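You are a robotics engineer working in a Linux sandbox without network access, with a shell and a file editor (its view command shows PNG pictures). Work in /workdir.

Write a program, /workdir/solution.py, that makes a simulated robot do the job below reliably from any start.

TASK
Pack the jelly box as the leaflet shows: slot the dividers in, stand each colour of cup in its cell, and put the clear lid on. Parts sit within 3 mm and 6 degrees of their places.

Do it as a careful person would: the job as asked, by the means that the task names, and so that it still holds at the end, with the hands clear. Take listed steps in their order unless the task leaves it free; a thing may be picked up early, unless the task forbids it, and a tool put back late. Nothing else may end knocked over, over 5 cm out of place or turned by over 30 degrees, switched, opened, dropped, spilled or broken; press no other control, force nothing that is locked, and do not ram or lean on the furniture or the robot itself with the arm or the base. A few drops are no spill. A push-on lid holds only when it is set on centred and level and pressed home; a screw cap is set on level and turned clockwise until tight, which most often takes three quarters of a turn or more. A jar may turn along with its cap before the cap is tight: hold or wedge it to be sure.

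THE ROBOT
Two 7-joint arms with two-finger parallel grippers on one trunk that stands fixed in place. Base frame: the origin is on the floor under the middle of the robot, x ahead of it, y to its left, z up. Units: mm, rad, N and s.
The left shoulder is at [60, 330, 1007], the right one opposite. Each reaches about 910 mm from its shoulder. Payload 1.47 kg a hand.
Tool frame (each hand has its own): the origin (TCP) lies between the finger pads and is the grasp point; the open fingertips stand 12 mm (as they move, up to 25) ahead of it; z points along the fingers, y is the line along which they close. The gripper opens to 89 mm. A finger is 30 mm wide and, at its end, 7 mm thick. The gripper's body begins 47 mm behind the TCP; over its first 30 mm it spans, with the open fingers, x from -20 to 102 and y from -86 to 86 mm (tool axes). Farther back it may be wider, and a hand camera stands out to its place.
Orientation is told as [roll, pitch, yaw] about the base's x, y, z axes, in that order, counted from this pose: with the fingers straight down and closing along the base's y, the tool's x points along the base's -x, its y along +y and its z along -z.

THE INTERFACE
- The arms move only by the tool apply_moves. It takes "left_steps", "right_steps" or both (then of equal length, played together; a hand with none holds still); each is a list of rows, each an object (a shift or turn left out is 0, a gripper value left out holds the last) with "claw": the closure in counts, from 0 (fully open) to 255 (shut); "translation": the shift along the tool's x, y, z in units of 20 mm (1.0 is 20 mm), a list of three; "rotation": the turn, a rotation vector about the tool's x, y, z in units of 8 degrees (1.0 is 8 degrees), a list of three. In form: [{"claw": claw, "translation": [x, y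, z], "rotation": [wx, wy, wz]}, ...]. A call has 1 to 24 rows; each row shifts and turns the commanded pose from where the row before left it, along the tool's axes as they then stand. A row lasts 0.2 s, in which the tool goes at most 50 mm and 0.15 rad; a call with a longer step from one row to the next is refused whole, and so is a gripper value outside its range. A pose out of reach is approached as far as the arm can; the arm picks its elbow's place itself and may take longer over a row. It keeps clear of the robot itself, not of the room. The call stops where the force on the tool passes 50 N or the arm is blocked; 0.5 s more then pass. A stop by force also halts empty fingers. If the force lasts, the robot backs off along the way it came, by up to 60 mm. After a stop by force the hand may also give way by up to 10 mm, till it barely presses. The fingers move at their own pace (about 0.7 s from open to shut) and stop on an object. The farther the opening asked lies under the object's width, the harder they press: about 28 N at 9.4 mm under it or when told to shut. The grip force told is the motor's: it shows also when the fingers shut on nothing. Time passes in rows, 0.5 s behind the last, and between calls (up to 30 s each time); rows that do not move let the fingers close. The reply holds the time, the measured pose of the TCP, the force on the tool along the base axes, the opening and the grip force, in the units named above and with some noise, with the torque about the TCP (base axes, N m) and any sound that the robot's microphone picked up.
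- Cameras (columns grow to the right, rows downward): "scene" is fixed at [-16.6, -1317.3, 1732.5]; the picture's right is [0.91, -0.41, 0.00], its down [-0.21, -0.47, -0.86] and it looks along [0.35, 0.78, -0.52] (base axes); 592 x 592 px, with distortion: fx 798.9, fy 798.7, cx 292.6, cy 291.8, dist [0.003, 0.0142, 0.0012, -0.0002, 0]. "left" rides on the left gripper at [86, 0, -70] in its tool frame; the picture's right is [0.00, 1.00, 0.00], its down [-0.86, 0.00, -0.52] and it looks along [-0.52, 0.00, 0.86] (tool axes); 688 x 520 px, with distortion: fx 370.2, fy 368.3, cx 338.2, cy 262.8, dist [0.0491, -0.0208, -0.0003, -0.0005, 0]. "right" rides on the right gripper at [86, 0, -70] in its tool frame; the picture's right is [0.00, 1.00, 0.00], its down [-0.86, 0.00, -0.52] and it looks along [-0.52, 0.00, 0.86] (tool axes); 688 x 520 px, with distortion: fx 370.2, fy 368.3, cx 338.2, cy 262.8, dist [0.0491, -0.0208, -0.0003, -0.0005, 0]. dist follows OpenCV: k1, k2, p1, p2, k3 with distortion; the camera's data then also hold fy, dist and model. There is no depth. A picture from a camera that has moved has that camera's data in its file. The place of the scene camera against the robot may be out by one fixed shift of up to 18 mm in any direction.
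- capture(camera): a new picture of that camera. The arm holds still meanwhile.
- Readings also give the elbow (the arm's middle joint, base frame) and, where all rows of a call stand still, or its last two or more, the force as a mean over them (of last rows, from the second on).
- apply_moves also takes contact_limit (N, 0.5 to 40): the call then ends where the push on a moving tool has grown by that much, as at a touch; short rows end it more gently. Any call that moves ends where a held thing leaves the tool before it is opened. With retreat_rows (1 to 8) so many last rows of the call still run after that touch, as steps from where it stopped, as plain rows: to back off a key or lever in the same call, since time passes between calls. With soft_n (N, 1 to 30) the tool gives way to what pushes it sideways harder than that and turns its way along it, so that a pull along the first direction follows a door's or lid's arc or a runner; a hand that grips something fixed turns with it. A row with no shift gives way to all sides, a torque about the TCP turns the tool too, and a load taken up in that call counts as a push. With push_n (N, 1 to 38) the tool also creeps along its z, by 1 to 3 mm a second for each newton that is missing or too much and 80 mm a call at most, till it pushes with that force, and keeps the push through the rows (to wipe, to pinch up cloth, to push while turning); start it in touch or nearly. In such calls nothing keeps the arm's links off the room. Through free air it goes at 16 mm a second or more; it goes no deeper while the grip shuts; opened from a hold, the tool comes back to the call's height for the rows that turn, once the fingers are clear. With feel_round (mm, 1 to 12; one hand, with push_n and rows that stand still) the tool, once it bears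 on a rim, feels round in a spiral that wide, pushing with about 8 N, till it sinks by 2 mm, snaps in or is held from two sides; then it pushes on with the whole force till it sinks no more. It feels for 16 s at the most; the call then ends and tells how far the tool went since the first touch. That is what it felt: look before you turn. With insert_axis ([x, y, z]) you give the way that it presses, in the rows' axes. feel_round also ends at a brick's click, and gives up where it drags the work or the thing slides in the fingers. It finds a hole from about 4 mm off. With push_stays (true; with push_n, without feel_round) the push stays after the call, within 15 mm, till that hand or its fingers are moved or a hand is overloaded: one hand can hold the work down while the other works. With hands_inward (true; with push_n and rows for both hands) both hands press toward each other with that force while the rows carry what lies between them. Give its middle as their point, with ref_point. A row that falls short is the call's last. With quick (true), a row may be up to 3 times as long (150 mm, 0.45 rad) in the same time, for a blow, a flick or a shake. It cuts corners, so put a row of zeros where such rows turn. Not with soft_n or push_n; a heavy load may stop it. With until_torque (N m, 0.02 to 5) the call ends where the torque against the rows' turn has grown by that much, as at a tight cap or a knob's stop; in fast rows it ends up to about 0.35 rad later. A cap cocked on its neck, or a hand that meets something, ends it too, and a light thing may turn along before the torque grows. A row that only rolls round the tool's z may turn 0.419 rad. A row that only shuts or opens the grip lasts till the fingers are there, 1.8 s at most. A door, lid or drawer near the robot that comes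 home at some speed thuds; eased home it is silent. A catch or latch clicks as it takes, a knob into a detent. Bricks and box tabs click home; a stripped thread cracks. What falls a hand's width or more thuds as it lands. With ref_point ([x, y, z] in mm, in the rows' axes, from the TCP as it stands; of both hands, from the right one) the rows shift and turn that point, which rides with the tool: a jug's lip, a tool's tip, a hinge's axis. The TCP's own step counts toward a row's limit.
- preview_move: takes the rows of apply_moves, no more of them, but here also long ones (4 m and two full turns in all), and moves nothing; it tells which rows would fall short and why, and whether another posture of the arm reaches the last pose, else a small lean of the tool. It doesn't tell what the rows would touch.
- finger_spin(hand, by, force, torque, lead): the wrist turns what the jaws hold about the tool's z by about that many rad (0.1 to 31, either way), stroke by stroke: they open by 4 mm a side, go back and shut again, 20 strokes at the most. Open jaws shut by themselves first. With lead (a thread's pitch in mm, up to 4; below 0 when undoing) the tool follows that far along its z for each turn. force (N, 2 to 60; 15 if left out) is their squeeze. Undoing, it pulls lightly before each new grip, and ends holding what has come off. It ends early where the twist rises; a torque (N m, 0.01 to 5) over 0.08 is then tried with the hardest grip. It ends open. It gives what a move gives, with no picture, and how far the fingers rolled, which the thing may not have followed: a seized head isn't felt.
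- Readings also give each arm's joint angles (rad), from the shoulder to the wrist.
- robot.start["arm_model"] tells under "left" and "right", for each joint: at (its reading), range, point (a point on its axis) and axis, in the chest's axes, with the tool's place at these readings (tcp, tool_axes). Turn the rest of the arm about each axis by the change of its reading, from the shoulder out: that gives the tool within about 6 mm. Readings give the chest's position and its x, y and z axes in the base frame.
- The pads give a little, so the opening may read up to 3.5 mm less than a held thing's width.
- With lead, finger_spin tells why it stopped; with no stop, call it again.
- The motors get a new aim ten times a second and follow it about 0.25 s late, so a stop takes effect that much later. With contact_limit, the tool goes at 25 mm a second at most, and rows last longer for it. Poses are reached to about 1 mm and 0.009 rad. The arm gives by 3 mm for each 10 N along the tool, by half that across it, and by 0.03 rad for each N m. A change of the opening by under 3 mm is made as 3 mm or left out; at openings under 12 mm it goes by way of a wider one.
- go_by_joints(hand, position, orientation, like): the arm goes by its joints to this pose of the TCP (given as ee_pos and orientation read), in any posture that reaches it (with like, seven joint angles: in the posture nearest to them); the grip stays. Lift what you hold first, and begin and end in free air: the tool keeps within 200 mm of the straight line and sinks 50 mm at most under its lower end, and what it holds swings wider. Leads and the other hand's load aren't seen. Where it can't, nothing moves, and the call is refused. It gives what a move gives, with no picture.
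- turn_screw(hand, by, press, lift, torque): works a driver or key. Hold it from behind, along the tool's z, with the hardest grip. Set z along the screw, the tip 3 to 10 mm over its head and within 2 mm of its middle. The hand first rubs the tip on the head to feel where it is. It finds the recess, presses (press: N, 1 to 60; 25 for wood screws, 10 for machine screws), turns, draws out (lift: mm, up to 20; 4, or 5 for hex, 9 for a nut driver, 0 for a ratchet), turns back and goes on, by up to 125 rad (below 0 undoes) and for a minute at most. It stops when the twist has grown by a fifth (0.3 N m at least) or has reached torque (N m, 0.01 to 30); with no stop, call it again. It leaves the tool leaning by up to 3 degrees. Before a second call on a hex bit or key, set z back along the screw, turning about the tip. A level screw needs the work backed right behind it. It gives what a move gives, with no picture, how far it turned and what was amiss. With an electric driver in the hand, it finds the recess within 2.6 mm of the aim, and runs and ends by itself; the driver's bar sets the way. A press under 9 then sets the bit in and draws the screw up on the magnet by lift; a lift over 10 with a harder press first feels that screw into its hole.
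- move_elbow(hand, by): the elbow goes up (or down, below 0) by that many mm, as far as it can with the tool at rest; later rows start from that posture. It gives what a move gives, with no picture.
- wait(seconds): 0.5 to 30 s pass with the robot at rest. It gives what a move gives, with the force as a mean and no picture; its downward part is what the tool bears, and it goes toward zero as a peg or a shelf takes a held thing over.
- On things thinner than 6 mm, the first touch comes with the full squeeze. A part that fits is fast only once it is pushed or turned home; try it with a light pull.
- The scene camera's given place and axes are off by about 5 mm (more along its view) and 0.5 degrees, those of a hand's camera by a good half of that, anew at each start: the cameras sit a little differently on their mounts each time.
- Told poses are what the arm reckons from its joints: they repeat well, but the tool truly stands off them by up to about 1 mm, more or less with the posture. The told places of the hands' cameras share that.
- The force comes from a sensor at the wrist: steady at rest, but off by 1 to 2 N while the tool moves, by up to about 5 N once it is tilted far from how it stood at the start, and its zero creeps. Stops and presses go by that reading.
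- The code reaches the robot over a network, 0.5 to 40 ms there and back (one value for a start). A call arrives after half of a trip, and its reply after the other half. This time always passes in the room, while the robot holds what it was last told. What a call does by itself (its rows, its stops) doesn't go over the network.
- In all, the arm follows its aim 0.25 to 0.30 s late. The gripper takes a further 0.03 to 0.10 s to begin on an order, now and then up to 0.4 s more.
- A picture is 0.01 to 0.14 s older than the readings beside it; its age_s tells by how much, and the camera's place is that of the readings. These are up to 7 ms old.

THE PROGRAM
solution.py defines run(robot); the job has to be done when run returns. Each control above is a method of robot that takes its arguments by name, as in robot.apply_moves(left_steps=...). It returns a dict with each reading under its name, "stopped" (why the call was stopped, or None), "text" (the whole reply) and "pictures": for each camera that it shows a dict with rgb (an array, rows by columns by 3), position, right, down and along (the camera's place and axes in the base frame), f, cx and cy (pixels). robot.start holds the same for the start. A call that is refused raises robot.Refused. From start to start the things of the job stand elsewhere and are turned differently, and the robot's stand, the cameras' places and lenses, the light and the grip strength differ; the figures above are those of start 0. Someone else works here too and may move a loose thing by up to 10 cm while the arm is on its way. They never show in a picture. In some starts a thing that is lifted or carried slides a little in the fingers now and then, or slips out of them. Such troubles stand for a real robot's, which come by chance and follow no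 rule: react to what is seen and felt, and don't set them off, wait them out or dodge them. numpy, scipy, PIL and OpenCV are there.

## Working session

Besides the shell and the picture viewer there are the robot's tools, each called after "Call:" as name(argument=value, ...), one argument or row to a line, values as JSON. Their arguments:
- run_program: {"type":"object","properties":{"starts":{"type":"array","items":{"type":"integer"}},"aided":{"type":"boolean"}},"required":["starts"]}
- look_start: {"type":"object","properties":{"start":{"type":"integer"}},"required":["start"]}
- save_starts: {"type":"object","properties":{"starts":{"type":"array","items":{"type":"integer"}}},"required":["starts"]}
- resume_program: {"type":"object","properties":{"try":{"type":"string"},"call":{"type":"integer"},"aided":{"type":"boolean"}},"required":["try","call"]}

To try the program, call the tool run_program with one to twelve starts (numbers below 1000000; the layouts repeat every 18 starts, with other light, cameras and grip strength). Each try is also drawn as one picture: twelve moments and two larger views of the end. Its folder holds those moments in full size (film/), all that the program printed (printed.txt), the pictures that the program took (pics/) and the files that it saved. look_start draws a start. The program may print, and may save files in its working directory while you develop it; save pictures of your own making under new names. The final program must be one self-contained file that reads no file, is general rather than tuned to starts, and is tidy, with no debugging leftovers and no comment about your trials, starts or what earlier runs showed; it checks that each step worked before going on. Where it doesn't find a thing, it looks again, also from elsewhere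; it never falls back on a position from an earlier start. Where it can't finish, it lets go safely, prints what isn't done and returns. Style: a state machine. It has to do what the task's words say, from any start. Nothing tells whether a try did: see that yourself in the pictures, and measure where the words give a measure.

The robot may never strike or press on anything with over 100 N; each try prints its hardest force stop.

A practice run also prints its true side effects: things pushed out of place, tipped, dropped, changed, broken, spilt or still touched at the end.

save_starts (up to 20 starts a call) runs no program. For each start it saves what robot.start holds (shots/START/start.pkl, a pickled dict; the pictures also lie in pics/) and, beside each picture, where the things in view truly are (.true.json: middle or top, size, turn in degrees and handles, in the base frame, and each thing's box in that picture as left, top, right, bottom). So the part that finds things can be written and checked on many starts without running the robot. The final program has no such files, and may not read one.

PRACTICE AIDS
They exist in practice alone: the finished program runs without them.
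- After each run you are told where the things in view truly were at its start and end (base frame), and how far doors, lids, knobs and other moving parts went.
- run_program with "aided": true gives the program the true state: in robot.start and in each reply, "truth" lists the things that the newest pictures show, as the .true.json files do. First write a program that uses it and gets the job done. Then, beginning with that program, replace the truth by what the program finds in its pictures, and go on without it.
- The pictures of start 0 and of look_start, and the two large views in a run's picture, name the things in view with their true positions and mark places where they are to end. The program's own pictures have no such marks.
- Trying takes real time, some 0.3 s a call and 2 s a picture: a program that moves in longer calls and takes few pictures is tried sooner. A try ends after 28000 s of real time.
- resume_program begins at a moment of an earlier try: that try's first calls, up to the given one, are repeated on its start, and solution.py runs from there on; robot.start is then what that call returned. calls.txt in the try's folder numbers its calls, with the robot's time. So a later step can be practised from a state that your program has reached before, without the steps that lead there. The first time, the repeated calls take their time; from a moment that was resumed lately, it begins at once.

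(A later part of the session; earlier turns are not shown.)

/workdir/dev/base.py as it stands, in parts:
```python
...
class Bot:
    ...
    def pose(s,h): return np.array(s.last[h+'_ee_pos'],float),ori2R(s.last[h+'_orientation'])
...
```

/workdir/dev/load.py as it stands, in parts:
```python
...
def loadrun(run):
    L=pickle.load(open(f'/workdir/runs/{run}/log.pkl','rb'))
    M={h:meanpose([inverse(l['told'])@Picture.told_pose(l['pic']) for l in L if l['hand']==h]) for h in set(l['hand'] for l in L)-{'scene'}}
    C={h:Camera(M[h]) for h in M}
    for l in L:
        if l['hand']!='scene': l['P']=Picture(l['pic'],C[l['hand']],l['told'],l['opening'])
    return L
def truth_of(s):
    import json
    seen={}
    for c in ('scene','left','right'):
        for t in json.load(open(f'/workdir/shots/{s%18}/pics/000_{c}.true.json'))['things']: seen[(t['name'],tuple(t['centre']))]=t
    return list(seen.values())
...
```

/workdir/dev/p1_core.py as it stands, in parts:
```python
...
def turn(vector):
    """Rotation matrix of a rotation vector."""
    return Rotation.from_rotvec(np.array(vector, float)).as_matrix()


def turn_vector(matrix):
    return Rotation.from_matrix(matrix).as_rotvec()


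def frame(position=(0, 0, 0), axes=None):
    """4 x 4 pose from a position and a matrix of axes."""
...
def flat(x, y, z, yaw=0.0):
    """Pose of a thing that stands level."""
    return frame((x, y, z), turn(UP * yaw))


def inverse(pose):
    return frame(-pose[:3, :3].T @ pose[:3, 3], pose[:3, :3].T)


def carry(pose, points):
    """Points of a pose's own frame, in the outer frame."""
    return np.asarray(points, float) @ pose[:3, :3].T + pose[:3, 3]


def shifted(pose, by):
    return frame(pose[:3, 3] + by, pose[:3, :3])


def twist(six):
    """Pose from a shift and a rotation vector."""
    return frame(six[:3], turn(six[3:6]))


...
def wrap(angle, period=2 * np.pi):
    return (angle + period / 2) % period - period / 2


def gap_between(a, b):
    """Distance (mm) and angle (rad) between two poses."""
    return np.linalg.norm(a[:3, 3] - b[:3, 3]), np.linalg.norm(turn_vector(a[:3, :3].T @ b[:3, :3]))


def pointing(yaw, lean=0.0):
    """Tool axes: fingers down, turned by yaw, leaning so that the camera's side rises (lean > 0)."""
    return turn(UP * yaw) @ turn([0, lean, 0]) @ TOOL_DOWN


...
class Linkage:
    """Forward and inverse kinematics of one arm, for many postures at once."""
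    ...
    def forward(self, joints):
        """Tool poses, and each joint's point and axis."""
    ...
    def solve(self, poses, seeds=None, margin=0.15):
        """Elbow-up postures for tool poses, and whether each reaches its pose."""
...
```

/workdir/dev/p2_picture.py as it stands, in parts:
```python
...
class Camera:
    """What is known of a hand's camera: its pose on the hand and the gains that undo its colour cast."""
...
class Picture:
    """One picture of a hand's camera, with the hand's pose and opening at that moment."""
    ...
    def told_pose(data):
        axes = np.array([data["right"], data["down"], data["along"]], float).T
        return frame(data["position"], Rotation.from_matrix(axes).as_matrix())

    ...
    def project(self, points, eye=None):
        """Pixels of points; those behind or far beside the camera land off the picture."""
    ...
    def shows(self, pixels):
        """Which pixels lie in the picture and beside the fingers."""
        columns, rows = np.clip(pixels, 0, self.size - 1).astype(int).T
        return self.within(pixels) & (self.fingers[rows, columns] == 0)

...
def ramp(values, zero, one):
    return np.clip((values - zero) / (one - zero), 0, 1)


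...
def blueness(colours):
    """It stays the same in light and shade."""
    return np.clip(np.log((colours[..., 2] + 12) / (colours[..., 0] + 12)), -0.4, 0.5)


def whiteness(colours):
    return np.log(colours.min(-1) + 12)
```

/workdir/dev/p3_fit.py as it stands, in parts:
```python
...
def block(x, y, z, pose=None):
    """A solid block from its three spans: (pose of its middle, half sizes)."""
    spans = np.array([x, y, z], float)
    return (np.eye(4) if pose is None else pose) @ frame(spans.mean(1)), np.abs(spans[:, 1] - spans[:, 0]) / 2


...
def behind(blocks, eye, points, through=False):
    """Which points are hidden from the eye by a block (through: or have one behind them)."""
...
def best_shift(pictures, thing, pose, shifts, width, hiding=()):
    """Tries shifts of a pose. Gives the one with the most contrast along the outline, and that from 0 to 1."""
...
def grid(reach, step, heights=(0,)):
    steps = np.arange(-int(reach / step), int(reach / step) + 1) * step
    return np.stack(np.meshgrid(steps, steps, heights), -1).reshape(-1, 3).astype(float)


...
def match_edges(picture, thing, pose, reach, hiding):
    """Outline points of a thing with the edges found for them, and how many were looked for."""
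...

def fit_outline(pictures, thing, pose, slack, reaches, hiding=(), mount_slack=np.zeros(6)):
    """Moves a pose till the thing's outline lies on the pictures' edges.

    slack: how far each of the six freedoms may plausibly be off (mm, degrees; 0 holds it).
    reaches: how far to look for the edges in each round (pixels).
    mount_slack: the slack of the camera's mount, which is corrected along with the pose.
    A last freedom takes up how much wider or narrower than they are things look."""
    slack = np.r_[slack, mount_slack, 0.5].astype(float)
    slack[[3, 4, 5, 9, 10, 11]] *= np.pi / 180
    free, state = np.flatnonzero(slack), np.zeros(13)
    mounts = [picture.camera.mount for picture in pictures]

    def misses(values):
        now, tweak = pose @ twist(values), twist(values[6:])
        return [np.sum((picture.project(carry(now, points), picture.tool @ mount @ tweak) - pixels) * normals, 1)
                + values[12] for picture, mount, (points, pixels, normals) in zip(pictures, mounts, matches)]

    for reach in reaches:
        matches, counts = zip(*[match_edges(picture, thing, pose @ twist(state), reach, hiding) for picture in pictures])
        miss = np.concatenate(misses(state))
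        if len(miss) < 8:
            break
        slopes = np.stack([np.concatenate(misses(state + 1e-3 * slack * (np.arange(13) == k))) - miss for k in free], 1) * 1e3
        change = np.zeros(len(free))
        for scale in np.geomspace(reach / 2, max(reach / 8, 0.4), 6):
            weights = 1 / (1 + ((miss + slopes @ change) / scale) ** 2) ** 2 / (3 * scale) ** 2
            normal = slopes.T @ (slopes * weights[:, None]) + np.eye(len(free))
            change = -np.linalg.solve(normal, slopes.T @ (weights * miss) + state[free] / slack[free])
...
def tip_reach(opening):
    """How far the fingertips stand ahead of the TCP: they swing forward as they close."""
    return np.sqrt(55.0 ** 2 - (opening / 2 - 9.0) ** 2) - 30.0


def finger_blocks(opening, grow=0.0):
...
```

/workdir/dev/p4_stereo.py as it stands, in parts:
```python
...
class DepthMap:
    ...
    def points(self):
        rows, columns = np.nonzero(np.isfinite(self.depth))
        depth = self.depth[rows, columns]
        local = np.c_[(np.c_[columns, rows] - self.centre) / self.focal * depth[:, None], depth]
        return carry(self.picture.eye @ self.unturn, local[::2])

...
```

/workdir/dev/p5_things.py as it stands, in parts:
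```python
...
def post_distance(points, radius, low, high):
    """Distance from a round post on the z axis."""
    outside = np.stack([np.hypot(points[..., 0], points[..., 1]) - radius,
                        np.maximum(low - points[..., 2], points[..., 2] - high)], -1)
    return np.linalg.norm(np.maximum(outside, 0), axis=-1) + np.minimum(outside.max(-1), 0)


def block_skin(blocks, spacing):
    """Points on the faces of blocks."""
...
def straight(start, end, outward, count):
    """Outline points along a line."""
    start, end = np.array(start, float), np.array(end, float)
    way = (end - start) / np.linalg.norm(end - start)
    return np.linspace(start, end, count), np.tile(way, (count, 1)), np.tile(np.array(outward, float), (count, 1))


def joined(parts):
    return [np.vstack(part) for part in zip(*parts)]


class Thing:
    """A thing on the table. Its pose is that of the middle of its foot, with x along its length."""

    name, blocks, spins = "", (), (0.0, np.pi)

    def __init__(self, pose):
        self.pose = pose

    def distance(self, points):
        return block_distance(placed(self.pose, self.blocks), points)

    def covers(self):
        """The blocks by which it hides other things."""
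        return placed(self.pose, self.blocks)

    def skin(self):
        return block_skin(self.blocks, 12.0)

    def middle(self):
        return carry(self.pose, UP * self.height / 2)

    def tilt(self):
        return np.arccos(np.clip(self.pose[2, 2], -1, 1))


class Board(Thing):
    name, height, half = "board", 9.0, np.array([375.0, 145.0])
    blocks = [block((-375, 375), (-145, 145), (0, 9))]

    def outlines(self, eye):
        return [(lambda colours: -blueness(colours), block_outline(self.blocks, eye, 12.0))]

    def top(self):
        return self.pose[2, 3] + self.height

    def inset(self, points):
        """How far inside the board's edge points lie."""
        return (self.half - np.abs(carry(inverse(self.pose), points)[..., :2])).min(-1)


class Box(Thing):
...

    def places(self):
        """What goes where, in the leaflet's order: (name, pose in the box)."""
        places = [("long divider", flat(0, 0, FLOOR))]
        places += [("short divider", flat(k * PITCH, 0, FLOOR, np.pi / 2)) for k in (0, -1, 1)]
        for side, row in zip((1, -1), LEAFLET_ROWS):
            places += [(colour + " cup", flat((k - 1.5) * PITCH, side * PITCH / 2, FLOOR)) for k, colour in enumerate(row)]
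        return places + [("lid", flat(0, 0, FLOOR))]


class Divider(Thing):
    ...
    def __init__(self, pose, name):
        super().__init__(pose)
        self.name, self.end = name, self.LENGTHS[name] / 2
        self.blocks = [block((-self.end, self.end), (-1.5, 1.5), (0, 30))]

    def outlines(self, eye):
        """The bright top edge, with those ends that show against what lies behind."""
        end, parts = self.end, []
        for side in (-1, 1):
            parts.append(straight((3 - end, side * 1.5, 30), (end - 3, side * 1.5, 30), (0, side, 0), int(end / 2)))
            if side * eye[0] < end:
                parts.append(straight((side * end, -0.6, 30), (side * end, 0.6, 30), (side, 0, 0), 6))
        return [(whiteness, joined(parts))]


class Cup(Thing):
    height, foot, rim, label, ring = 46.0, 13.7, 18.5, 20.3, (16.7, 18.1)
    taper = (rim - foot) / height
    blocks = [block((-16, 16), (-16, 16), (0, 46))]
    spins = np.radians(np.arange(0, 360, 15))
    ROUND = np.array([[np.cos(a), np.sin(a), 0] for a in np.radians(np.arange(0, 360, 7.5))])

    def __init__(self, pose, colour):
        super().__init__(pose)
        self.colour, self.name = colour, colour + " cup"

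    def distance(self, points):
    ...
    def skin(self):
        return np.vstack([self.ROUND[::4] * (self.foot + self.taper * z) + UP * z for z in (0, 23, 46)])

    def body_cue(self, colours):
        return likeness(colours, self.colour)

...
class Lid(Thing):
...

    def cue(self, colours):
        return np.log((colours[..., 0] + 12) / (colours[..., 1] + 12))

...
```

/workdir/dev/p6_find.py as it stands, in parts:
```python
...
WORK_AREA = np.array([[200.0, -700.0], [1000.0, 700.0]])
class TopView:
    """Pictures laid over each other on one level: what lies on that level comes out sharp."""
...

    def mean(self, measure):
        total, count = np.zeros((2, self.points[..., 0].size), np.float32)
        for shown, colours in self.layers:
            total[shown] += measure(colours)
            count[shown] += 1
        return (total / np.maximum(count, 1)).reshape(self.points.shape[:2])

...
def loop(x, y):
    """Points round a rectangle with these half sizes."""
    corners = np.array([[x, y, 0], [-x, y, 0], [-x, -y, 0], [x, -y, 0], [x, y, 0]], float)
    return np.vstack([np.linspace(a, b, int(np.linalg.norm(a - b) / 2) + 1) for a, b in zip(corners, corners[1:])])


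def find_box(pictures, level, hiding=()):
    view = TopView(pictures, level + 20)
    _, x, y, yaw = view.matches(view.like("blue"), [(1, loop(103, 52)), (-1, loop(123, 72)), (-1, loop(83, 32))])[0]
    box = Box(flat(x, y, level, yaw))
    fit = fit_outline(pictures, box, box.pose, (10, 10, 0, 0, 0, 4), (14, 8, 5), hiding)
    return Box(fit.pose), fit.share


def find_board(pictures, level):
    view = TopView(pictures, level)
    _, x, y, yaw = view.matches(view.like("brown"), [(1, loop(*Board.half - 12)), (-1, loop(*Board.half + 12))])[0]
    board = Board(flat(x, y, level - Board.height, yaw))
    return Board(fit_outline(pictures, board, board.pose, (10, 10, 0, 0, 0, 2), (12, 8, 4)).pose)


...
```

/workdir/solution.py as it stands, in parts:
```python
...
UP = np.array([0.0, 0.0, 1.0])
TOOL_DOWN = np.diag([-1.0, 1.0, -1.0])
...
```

View /workdir/tmp/m.png

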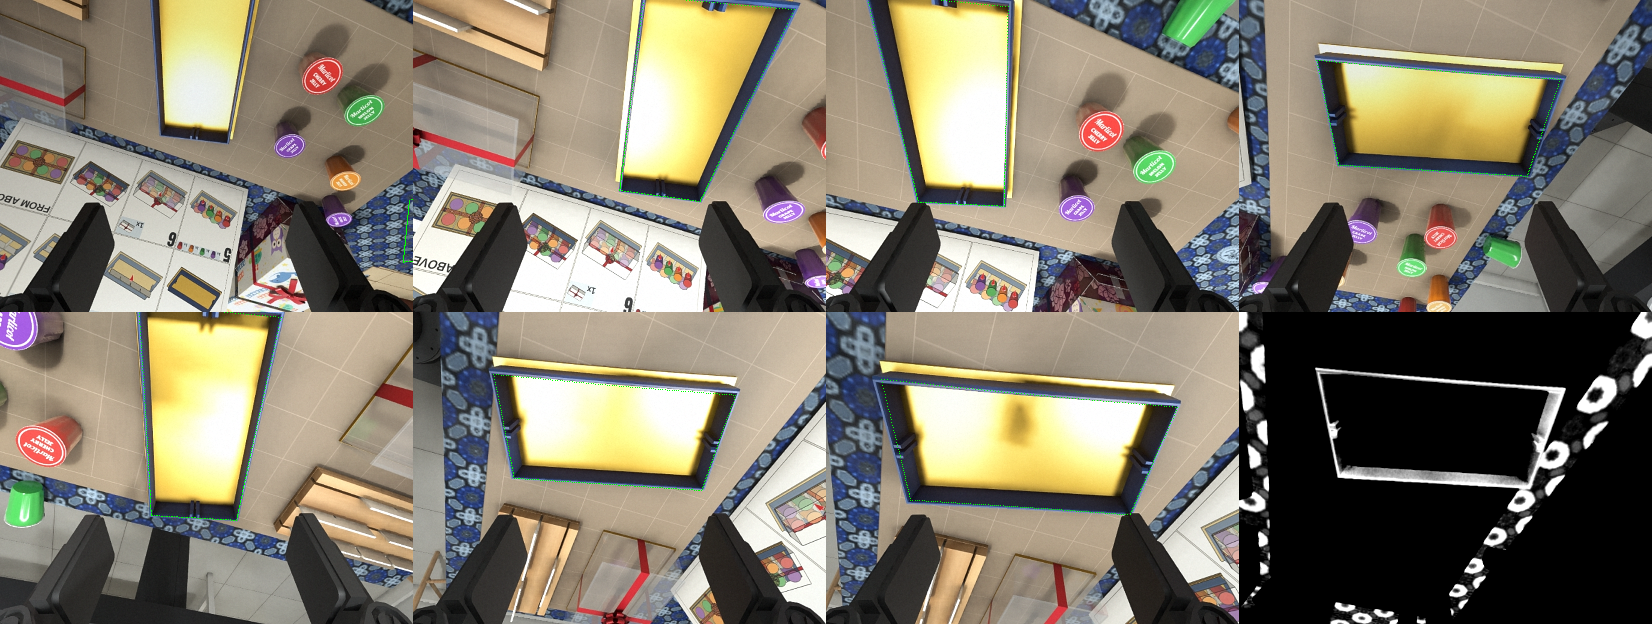

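```bash
cd /workdir && python3 - <<'E'
s=open('dev/p6_find.py').read()
s=s.replace('''    def mean(self, measure):''','''    def mean(self, measure, unseen=0.0):''')
s=s.replace("return (total / np.maximum(count, 1)).reshape(self.points.shape[:2])","return np.where(count > 0, total / np.maximum(count, 1), unseen).reshape(self.points.shape[:2])")
a=s.index('def find_box'); b=s.index('def find_board')
s=s[:a]+'''def find_box(pictures, level, area=WORK_AREA, hiding=()):
    """The box's walls: a dark, cool loop between warm colours. Gives the fit."""
    view = TopView(pictures, level + 22, area)
    walls = view.mean(lambda colours: ramp(blueness(colours), -0.15, 0) * ramp(colours.min(-1), 180, 140), 0.5)
    _, x, y, yaw = view.matches(walls, [(1, loop(103, 52)), (-0.6, loop(123, 72)), (-0.6, loop(83, 32))])[0]
    box = Box(flat(x, y, level, yaw))
    return fit_outline(pictures, box, box.pose, (10, 10, 0, 0, 0, 4), (14, 8, 5, 3), hiding)


def calibrate(pictures, box):
    """Corrects a camera's mount and colour cast from pictures of the box taken from all sides. Gives the fit."""
    around = box.pose[:2, 3] + [[-160], [160]]
    starts = [find_box([picture], box.pose[2, 3], around).pose for picture in pictures]
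    starts = [start @ flat(0, 0, 0, np.pi * (start[:3, 0] @ box.pose[:3, 0] < 0)) for start in starts]
    fit = fit_outline(pictures, box, box.pose, (15, 15, 10, 0, 0, 3), (12, 12, 8, 4, 3), (), (4, 4, 4, 1, 1, 1), starts)
    beside = [picture.project(carry(fit.pose, loop(135, 85))) for picture in pictures]
    colours = np.vstack([picture.colours(pixels[picture.shows(pixels)]) for picture, pixels in zip(pictures, beside)])
    tint = np.median(colours / colours[:, 1:2].clip(1), axis=0)
    pictures[0].camera.gains = pictures[0].camera.gains * (BOARD_TINT / tint).astype(np.float32)
    return fit


'''+s[b:]
open('dev/p6_find.py','w').write(s)
s=open('dev/p3_fit.py').read()
s=s.replace("hiding=(), mount_slack=np.zeros(6)):","hiding=(), mount_slack=np.zeros(6), starts=None):")
s=s.replace('''    A last freedom takes''','''    starts: for each picture, the pose near which the first round looks for the edges.
    A last freedom takes''')
s=s.replace('''        matches, counts = zip(*[match_edges(picture, thing, pose @ twist(state), reach, hiding) for picture in pictures])
''','''        near, starts = starts or [pose @ twist(state)] * len(pictures), None
        matches, counts = zip(*[match_edges(picture, thing, at, reach, hiding) for picture, at in zip(pictures, near)])
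''')
open('dev/p3_fit.py','w').write(s)
E
cat > tmp/a.py <<'E'
exec(open('/workdir/dev/load.py').read())
import time
for s in (2,3,7,12,14,16):
    L=loadrun(f'006_start{s}'); tr=truth_of(s); b=[t for t in tr if 'base' in t['name']][0]; S=[l['P'] for l in L if l['name']=='survey']
    f=find_box(S,765); box=Box(f.pose); o=f'{s} {(f.pose[:2,3]-b["centre"][:2]).round()} {f.share:.2f}'
    for h in ('right','left'):
        P=[l['P'] for l in L if l['hand']==h and l['name']!='survey']; t=time.time()
        f=calibrate(P,box); o+=f' | {(f.pose[:3,3]-[*b["centre"][:2],769]).round(1)} {f.share:.2f} {P[0].camera.gains.round(2)} {time.time()-t:.0f}s'
    print(o)
E
python3 tmp/a.py
```

```text
2 [5. 2.] 0.32 | [-0.4 -0.3 -0.1] 0.90 [1.01 1.   0.98] 2s | [ 0.3 -0.5  1.2] 0.85 [0.97 1.   0.98] 2s
3 [ 2. -1.] 0.69 | [-0.3  0.1  2.1] 0.93 [0.98 1.   0.99] 2s | [ 1.3 -0.8 -2.2] 0.94 [1.   1.   0.98] 2s
7 [ 1. -3.] 0.60 | [-0.3 -0.4 -0.6] 0.97 [1.02 1.   0.97] 2s | [ 0.1 -0.3 -2. ] 0.92 [1.04 1.   0.95] 2s
12 [-2.  1.] 0.58 | [-0.1 -0.  -0.5] 0.99 [1.   1.   0.97] 2s | [ 0.2 -0.2 -1.6] 0.91 [1.02 1.   0.96] 2s
14 [ 2. -6.] 0.28 | [-0.8 -0.7  0.7] 0.94 [1.07 1.   0.94] 2s | [ 0.1 -0.5  1.8] 0.93 [1.07 1.   0.91] 2s
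16 [ 0. -0.] 0.78 | [0.1 0.2 0.6] 0.97 [1.06 1.   0.93] 2s | [-0.2 -0.   0.7] 0.96 [1.   1.   0.93] 2s
```

```bash
cd /workdir && ls runs/006_start14/pics | head -8; ls runs/006_start14/pics | wc -l; head -4 runs/006_start14/calls.txt | cut -c1-200; df -h /workdir | tail -1; du -sh runs
cat > dev/p7_arm.py <<'E'


# ---------------------------------------------------------------- driving an arm

class Setback(Exception):
    """A step went wrong in a way that calls for a fresh look at the table."""


class Arm:
    def __init__(self, robot, side):
        start = robot.start
        self.robot, self.side = robot, side
        self.linkage = Linkage(start["arm_model"][side], frame(start["chest position"], np.array(start["chest axes"]).T))
        self.outward = np.sign(self.linkage.shoulder[1])
        self._read(start)
        self.camera = Camera(inverse(self.pose) @ Picture.told_pose(start["pictures"][side]))
        self.load, self.load_pose = None, None
        self.parked = False

    def _read(self, reply):
        def own(name):
            return np.array(reply[f"{self.side}_{name}"], float)

        self.pose = frame(own("ee_pos"), Rotation.from_euler("xyz", own("orientation")).as_matrix() @ TOOL_DOWN)
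        self.joints, self.force = own("joint angles"), own("ft_force")
        self.opening, self.squeeze = float(own("opening")), float(own("finger_force"))
        self.stopped = reply.get("stopped")
        self.reply = reply; trace('read', self)  # DEV

    def _rows(self, rows, **limits):
        self._read(self.robot.apply_moves(**{self.side + "_steps": rows}, **limits))

    def glide(self, goal, pace=20.0, **limits):
        """Goes straight to a pose, pace mm a row. Tells whether it got through without a stop."""
        way, spin = goal[:3, 3] - self.pose[:3, 3], turn_vector(self.pose[:3, :3].T @ goal[:3, :3])
        count = int(max(np.linalg.norm(way) / pace, np.linalg.norm(spin) / 0.08)) + 1
        rows = [{"translation": (way @ self.pose[:3, :3] @ turn(spin * k / count) / count / 20).tolist(),
                 "rotation": (np.degrees(spin) / count / 8).tolist()} for k in range(count)]
        for first in range(0, count, 24):
            self._rows(rows[first:first + 24], **limits)
            if self.stopped:
                return False
        return True

    def settle(self, goal):
        """Goes to a pose in free air, as exactly as the arm can."""
        for _ in range(4):
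            distance, angle = gap_between(self.pose, goal)
            if distance < 0.45 and angle < 0.0035:
                return
            if not self.glide(goal):
                raise Setback(f"the {self.side} arm was stopped: {self.stopped}")

    def rise(self, height, pace=15.0):
        return self.glide(shifted(self.pose, UP * height), pace)

    def swing(self, joints):
        """Goes to a posture by the joints."""
        pose = self.linkage.forward(joints)[0][0]
        self._read(self.robot.go_by_joints(
            hand=self.side, position=pose[:3, 3].tolist(), like=joints.tolist(),
            orientation=Rotation.from_matrix(pose[:3, :3] @ TOOL_DOWN).as_euler("xyz").tolist()))
        self.parked = False
        if self.stopped:
            raise Setback(f"the {self.side} arm was stopped: {self.stopped}")

    def set_opening(self, width):
        self._rows([{"claw": int(np.clip(round((88.9 - width) / 0.35), 0, 255))}])

    def look(self):
        self._rows([{}])
        data = self.robot.capture(camera=self.side)
        trace('look', self, data)  # DEV
        return Picture(data["pictures"][self.side], self.camera, self.pose, self.opening)

    def carried(self):
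        """The held thing, at the place where it is now."""
        self.load.pose = self.pose @ self.load_pose
        return self.load


# ---------------------------------------------------------------- room to move

HAND_BODY = [block((-30, 30), (-50, 50), (-100, -55)), block((-39, 39), (-50, 50), (-180, -100)),
             block((-60, -38), (-30, 30), (-128, -85)), block((70, 107), (-22, 22), (-108, -58)),
             block((35, 75), (-22, 22), (-135, -95)), block((-45, 45), (-45, 45), (-250, -180))]
AMPLE = 15.0


def hand_skin(opening):
    """Points on the hand, and the room that each must keep."""
    fingers = finger_blocks(opening)
    parts = [(block_skin(fingers[0::3], 7.6), 1.5), (block_skin(fingers[1::3], 15), 2.0),
             (block_skin(fingers[2::3], 20), 5.0), (block_skin(HAND_BODY, 25), 9.0)]
    return np.vstack([points for points, _ in parts]), np.concatenate([np.full(len(points), room) for points, room in parts])


class Clutter:
    """Distances from whatever the depth maps show, other than the things of the job."""

    STEP = 4.0

    def __init__(self, points, level, things):
        points = points[points[:, 2] > level - 40]
        for thing in things:
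            low = points[:, 2] < level + 110
            points[np.flatnonzero(low)[thing.distance(points[low]) < 14], 2] = level
        self.corner = np.r_[WORK_AREA[0], level - 12]
        shape = np.r_[(WORK_AREA[1] + [100, 0] - WORK_AREA[0]) / self.STEP, 110].astype(int)
        cells = np.round((points[:, :2] - self.corner[:2]) / self.STEP).astype(int)
        inside = np.all((cells >= 0) & (cells < shape[:2]), axis=1)
        heights = np.full(shape[:2], -np.inf)
        np.maximum.at(heights, tuple(cells[inside].T), points[inside, 2])
        away, nearest = ndimage.distance_transform_edt(np.isinf(heights), return_indices=True)
        self.heights = ndimage.median_filter(np.where(away * self.STEP < 80, heights[tuple(nearest)], level), 3)
        tops = np.where(self.heights > level + 11, self.heights - 4, -np.inf)
        free = self.corner[2] + self.STEP * np.arange(shape[2]) > tops[..., None]
        self.field = (ndimage.distance_transform_edt(free) * self.STEP).astype(np.float32)

    def distance(self, points):
        return ndimage.map_coordinates(self.field, ((points - self.corner) / self.STEP).T, order=1, mode="nearest")


class Room:
    """What is known of the table. Till it has been seen, all below `floor` counts as taken."""

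    def __init__(self, arms, floor):
        self.floor, self.clutter = floor, None
        self.board, self.box, self.things = None, None, []
        self.bases = [frame(arm.linkage.shoulder) for arm in arms]

    def solids(self):
        return [thing for thing in (self.board, self.box, *self.things) if thing is not None]

    def covers(self, *ignored):
        return [cover for thing in self.solids() if thing is not self.board and thing not in ignored for cover in thing.covers()]

    def distance(self, points, ignored=()):
        """From each point to the nearest obstacle; exact up to 80 mm."""
        spots = points.reshape(-1, 3)
        nearest = spots[:, 2] - self.floor
        if self.clutter is not None:
            nearest = np.minimum(nearest, self.clutter.distance(spots))
        low = np.flatnonzero(spots[:, 2] < self.floor + 180)
        for thing in self.solids():
            if thing not in ignored:
                near = low[np.abs(spots[low, :2] - thing.pose[:2, 3]).max(1) < thing.span + 80]
                nearest[near] = np.minimum(nearest[near], thing.distance(spots[near]))
        return nearest.reshape(points.shape[:-1])

    def hand_room(self, poses, opening, ignored=(), load=None):
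        """For each tool pose, the room to spare round the hand and round the points of its load."""
        points, keep = hand_skin(opening)
        if load is not None:
            points, keep = np.vstack([points, load]), np.r_[keep, np.full(len(load), 3.0)]
        points = np.einsum("nij,kj->nki", poses[:, :3, :3], points) + poses[:, None, :3, 3]
        spare = (self.distance(points, ignored) - keep).min(1)
        for base in self.bases:
            spare = np.minimum(spare, post_distance(carry(inverse(base), points), 130, -1000, 120).min(1))
        return np.minimum(spare, AMPLE)

    def arm_room(self, arm, joints):
        """The same for the forearm in each posture."""
        links = arm.linkage.forward(joints)[1][:, 3:]
        points = np.concatenate([links[:, :-1] + share * np.diff(links, axis=1) for share in (0.25, 0.5, 0.75, 1)], 1)
        return np.minimum(self.distance(points, (self.board,)).min(1) - 65, AMPLE)
E
cat > dev/p8_plan.py <<'E'


# ---------------------------------------------------------------- choosing grips, viewpoints and routes

HOVER = 65.0


def rate(room, arm, poses, opening, hover=0.0, ignored=()):
    """The cost of working at each tool pose (inf where the arm can't), and the postures `hover` mm above them."""
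    poses = np.array(poses).reshape(-1, 4, 4)
    cost, joints = np.full(len(poses), np.inf), np.zeros((len(poses), 7))
    fit = np.flatnonzero((poses[:, 2, 2] < -0.3) & (np.linalg.norm(poses[:, :3, 3] - arm.linkage.shoulder, axis=1) < 950))
    spare = room.hand_room(poses[fit], opening, ignored) if len(fit) else np.zeros(0)
    fit, spare = fit[spare > 0], spare[spare > 0]
    if len(fit):
        low, reached = arm.linkage.solve(poses[fit])
        raised = poses[fit].copy()
        raised[:, 2, 3] += hover
        joints[fit], reached_above = arm.linkage.solve(raised, low)
        spare = np.minimum(spare, room.arm_room(arm, low))
        strain = 25 * ramp(np.minimum(low[:, 3], joints[fit, 3]), 1.0, 0.55) + 10 * np.abs(low[:, 2])
        travel = np.abs(joints[fit] - arm.joints).max(1)
        cost[fit] = np.where(reached & reached_above & (spare > 0), strain + travel + 25 / (spare.clip(0) + 1), np.inf)
    return cost, joints


def route(room, arm, goal):
    """Postures that lead to the posture `goal` clear of the room, as low as may be."""
    load = None if arm.load is None else carry(arm.load_pose, arm.load.skin())
    ends = np.array([arm.joints, goal])
    end_poses = arm.linkage.forward(ends)[0]

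    def spare(joints):
        poses = arm.linkage.forward(joints)[0]
        return np.minimum(room.hand_room(poses, arm.opening, (arm.load,), load), room.arm_room(arm, joints)).min()

    needed = min(spare(ends) - 1, 10)
    for lift in (None, 0, 30, 70, 120, 200, 280):
        stops = ends
        if lift is not None:
            above = end_poses.copy()
            inward = arm.linkage.shoulder[:2] - above[:, :2, 3]
            above[:, 2, 3] = above[:, 2, 3].max() + lift
            above[:, :2, 3] += inward * np.clip(1 - 450 / np.linalg.norm(inward, axis=1, keepdims=True), 0, 1) * lift / 280
            middle, reached = arm.linkage.solve(above, ends)
            if not reached.all():
                continue
            stops = np.array([ends[0], *middle, ends[1]])
        legs = [(a, b) for a, b in zip(stops, stops[1:]) if np.abs(b - a).max() > 0.003]
        if all(spare(np.linspace(a, b, int(np.abs(b - a).max() / 0.06) + 3)) >= needed for a, b in legs):
            stride = np.array([0.7, 0.7, 0.7, 0.7, 1.2, 1.2, 2.0])
            return [stop for a, b in legs for stop in np.linspace(a, b, int((np.abs(b - a) / stride).max()) + 2)[1:]]
    raise Setback(f"no clear way for the {arm.side} arm")


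def travel(room, arm, goal):
    for joints in route(room, arm, goal):
        arm.swing(joints)


def viewpoint(room, arm, target, spot=(24, 0, 120), yaw=None, period=2 * np.pi, ignored=()):
    """A posture in which the target is in plain view at `spot` of the tool's frame, if possible with this yaw."""
    radial = target - arm.linkage.shoulder
    sideways = np.array([radial[1], -radial[0], 0]) / np.hypot(radial[0], radial[1])
    yaws = np.radians(np.arange(0, 360, 15)) + (yaw or 0.0)
    best = (np.inf, None)
    for back, tilt in ((0, 0), (0, 12), (50, 0), (0, 24), (50, 24), (0, 36), (0, -15), (50, 36), (120, 24), (120, 45)):
        extra = abs(tilt) * 0.7 + back * 0.3
        if extra > best[0]:
            continue
        poses = np.array([frame(target, turn(sideways * np.radians(tilt)) @ pointing(each)) @ frame(-(spot + UP * back))
                          for each in yaws])
        cost, joints = rate(room, arm, poses, arm.opening)
        eyes = (poses @ arm.camera.mount)[:, :3, 3]
        sight = target + (eyes - target)[:, None] * np.linspace(0.25, 1, 16)[:, None]
        cost[room.distance(sight, ignored).min(1) < 12] = np.inf
        cost += extra + (0 if yaw is None else np.degrees(np.abs(wrap(yaws - yaw, period))))
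        if cost.min() < best[0]:
            best = (cost.min(), joints[cost.argmin()])
    return best[1]


class Move:
    """One carry: the arm takes the thing with this grip and sets it down at one of the goals."""

    def __init__(self, cost, arm, thing, grip, goals):
        self.cost, self.arm, self.thing, self.grip, self.goals = cost, arm, thing, grip, goals


def tool_poses(thing, pose, grip_pose):
    """The ways to hold a thing at a pose with a grip: one for each spin in which the thing looks the same."""
    spins = thing.spins if pose[2, 2] ** 2 > 0.9 else (0.0, np.pi)
    return np.array([pose @ flat(0, 0, 0, spin) @ grip_pose for spin in spins])


def best_pose(room, arm, thing, goals, grip_pose, opening, ignored=()):
    """Cost, goal, tool pose and the posture above it for the easiest of the goals, which are (cost, pose)."""
    options = [(goal, pose) for goal in goals for pose in tool_poses(thing, goal[1], grip_pose)]
    cost, joints = rate(room, arm, [pose for _, pose in options], opening, HOVER, ignored)
    cost += [goal[0] for goal, _ in options]
    return (cost.min(), *options[cost.argmin()], joints[cost.argmin()])


def plan_move(room, arms, thing, goals):
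    """The easiest way to carry a thing to one of the goals, or None."""
    best = None
    for grip in sorted(thing.grips(), key=lambda grip: grip.cost):
        for arm in arms:
            cost = grip.cost + 6 * arm.parked
            for poses, opening, ignored in (([(0, thing.pose)], grip.wide, ()), (goals, grip.loose, (thing,))):
                if cost < (best.cost if best else np.inf):
                    cost += best_pose(room, arm, thing, poses, grip.pose, opening, ignored)[0]
            if cost < (best.cost if best else np.inf):
                best = Move(cost, arm, thing, grip, goals)
    return best


def free_spots(room, arms, thing, radius):
    """Places on the board with that much room round them, well spread: (cost, x, y)."""
    board = room.board
    points = carry(board.pose, grid(board.half[0], 10.0, [board.height + 10]))
    points = points[board.inset(points) > radius]
    obstacles = [solid for solid in room.solids() if solid is not board and solid is not thing]
    spare = np.min([solid.distance(points) for solid in obstacles] + [room.clutter.distance(points)], axis=0)
    packer = min(arms, key=lambda arm: np.linalg.norm(arm.linkage.shoulder - room.box.pose[:3, 3]))
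    reach = np.linalg.norm(points[:, :2] - packer.linkage.shoulder[:2], axis=1)
    cost = np.where(spare > radius + 10, 0.3 * (radius + 45 - spare).clip(0) + 0.3 * (reach - 620).clip(0)
                    + 0.02 * np.linalg.norm(points - thing.middle(), axis=1), np.inf)
    spots = []
    while np.isfinite(cost).any() and len(spots) < 14:
        point = points[cost.argmin()]
        spots.append((cost.min(), point[0], point[1]))
        cost[np.linalg.norm(points - point, axis=1) < 50] = np.inf
    return spots
E
python3 - <<'E'
s=open('/workdir/dev/p5_things.py').read()
s=s.replace('''class Thing:
    """A thing on the table. Its pose is that of the middle of its foot, with x along its length."""

    name, blocks, spins = "", (), (0.0, np.pi)
''','''class Grip:
    """A way to hold a thing: `point` (own frame) lies `depth` behind the fingertips and `aside` along the tool's x.

    The thing is `width` wide there. The fingers come `wide` open, are asked for `tight` and let go to `loose`."""

    def __init__(self, cost, point, yaw, lean, depth, aside, width, wide, tight, loose):
        self.cost, self.width, self.wide, self.tight, self.loose = cost, width, wide, tight, loose
        self.pose = frame(point, pointing(yaw, np.radians(lean))) @ frame((-aside, 0, depth - tip_reach(width)))


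def depth_for(drop, lean, aside=0.0):
    """The depth of a leaning grip whose lowest corner lies `drop` under the point held."""
    return (drop - (15 - abs(aside)) * abs(np.sin(np.radians(lean)))) / np.cos(np.radians(lean))


class Thing:
    """A thing on the table. Its pose is that of the middle of its foot, with x along its length."""

    name, blocks, span, height = "", (), 130.0, 0.0
    spins = (0.0, np.pi)
''')
s=s.replace('name, height, half = "board", 9.0, np.array([375.0, 145.0])','name, span, height, half = "board", 405.0, 9.0, np.array([375.0, 145.0])')
s=s.replace('''    def places(self):''','''    def refit(self, pictures, hiding):
        return fit_outline(pictures, self, self.pose, (4, 4, 0, 0, 0, 2), (10, 6, 4, 3), hiding)

    def places(self):''')
s=s.replace('''        self.blocks = [block((-self.end, self.end), (-1.5, 1.5), (0, 30))]
''','''        self.blocks = [block((-self.end, self.end), (-1.5, 1.5), (0, 30))]
        self.in_hand = False

    def grips(self):
        """By the top edge, with the end on the camera's side in view."""
        return [Grip(abs(lean) + cost, (self.end - inset, 0, 30), np.pi, lean, depth_for(14, lean), 0, 3, 22, 0, 13)
                for lean in range(-40, 41, 10) for inset, cost in ((74, 0), (25, 25))]

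    def refit(self, pictures, hiding):
        return fit_outline(pictures, self, self.pose, (4, 3, 3, 0, 2, 2), (10, 6, 4, 3), hiding)

    def refit_held(self, picture):
        self.in_hand = True
        fit = fit_outline([picture], self, self.pose, (3, 0.5, 1, 0, 1.5, 0.3), (8, 5, 3))
        self.in_hand = False
        return fit
''')
s=s.replace('''        """The bright top edge, with those ends that show against what lies behind."""
        end, parts = self.end, []''','''        """The bright top edge with those ends that show against what lies behind; in the hand the near foot too."""
        end, parts, feet = self.end, [], []''')
s=s.replace('''(side, 0, 0), 6))
        return [(whiteness, joined(parts))]''','''(side, 0, 0), 6))
            elif self.in_hand:
                feet.append((self.foot_cue, straight((side * end, -0.8, 0), (side * end, 0.8, 0), (side, 0, 0), 8)))
        return [(whiteness, joined(parts))] + feet

    @staticmethod
    def foot_cue(colours):
        return whiteness(colours) - 1.5 * np.abs(blueness(colours))''')
s=s.replace('''    def body_cue(self''','''    def grips(self):
        """By the rim from above for the cells; from the side or by the foot for cups that have fallen over."""
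        grips = []
        for lean in range(-36, 37, 12):
            aside = -np.clip(lean * 0.4, -7, 7)
            grips.append(Grip(abs(lean), UP * 44.5, 0, lean, depth_for(10.5, lean, aside), aside, 37, 47, 32, 44))
        for lean, z, width, cost in ((68, 40, 37, 40), (58, 40, 37, 42), (48, 40, 37, 52), (84, 36, 37, 60),
                                     (104, 20, 35, 70), (120, 14, 33, 80), (135, 14, 33, 90), (148, 12, 32, 110)):
            for sign in (1, -1):
                for depth, aside, extra in ((10, 0, 0), (9, 7, 5), (9, -7, 5), (7, 0, 10)):
                    grips.append(Grip(cost + extra, UP * z, 0, sign * lean, depth, aside, width, 47, width - 5, 46))
        return grips

    def refit(self, pictures, hiding):
        if self.tilt() < 0.3:
            pose, _ = best_shift(pictures, self, self.pose, grid(12, 2.0), 3.0, hiding)
            pose, _ = best_shift(pictures, self, pose, grid(2.5, 0.8, (-2, 0, 2)), 1.5, hiding)
            return fit_outline(pictures, self, pose, (2, 2, 2, 0, 0, 0), (3, 2), hiding)
        pose, _ = best_shift(pictures, self, self.pose, grid(12, 2.0), 4.0, hiding)
        fit = fit_outline(pictures, self, pose, (4, 4, 4, 12, 4, 0), (12, 8, 5, 3), hiding)
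        axis = fit.pose[:3, 2]
        fit.pose[:3, :3] = turn(UP * np.arctan2(axis[1], axis[0])) @ turn([0, np.arccos(axis[2]), 0])
        return fit

    def refit_held(self, picture):
        """Between the pads it can slide in their plane and swing about its rim."""
        slides = grid(8, 1.0)[:, [0, 2, 1]] @ self.pose[:3, :3].T
        rim = frame(UP * 44)
        swung = [self.pose @ rim @ frame(axes=turn([0, angle, 0])) @ inverse(rim) for angle in np.radians(range(-24, 25, 6))]
        pose, _ = max((best_shift([picture], self, pose, slides, 2.0) for pose in swung), key=lambda pair: pair[1])
        return fit_outline([picture], self, pose, (3, 1, 3, 0, 4, 0), (5, 3, 3))

    def body_cue(self''',1)
s=s.replace('''    taper = (rim - foot) / height
''','''    span, taper = 50.0, (rim - foot) / height
''')
s=s.replace('''    def cue(self, colours):
        return np.log((colours[..., 0]''','''    def grips(self):
        """By the bow."""
        return [Grip(abs(lean) + 8 * (yaw % 90 > 0), UP * 66, np.radians(yaw), lean, depth_for(7, lean), 0, 40, 56, 29, 54)
                for lean in range(-30, 31, 10) for yaw in range(0, 180, 15)]

    def refit(self, pictures, hiding):
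        return fit_outline(pictures, self, self.pose, (6, 6, 3, 3, 3, 4), (12, 8, 4, 3), hiding)

    def refit_held(self, picture):
        return fit_outline([picture], self, self.pose, (3, 3, 3, 4, 4, 5), (16, 10, 5, 3))

    def cue(self, colours):
        return np.log((colours[..., 0]''')
open('/workdir/dev/p5_things.py','w').write(s)
E
```

```text
000_left.json
000_left.png
000_right.json
000_right.png
000_scene.json
000_scene.png
005_right.json
005_right.png
66
1 2.8 s go_by_joints
2 5.1 s go_by_joints
3 6.7 s apply_moves
4 6.7 s capture
/dev/vda        252G  2.0G   80G   3% /
478M	runs
```

```bash
cd /workdir && wc -l dev/p*.py && grep -c "def grips" dev/p5_things.py
python3 -c "
exec(open('/workdir/dev/load.py').read()); print(len(hand_skin(40)[0]))"
```

```text
  142 dev/p1_core.py
  106 dev/p2_picture.py
  175 dev/p3_fit.py
   60 dev/p4_stereo.py
  300 dev/p5_things.py
  152 dev/p6_find.py
  166 dev/p7_arm.py
  134 dev/p8_plan.py
 1235 total
3
586
```

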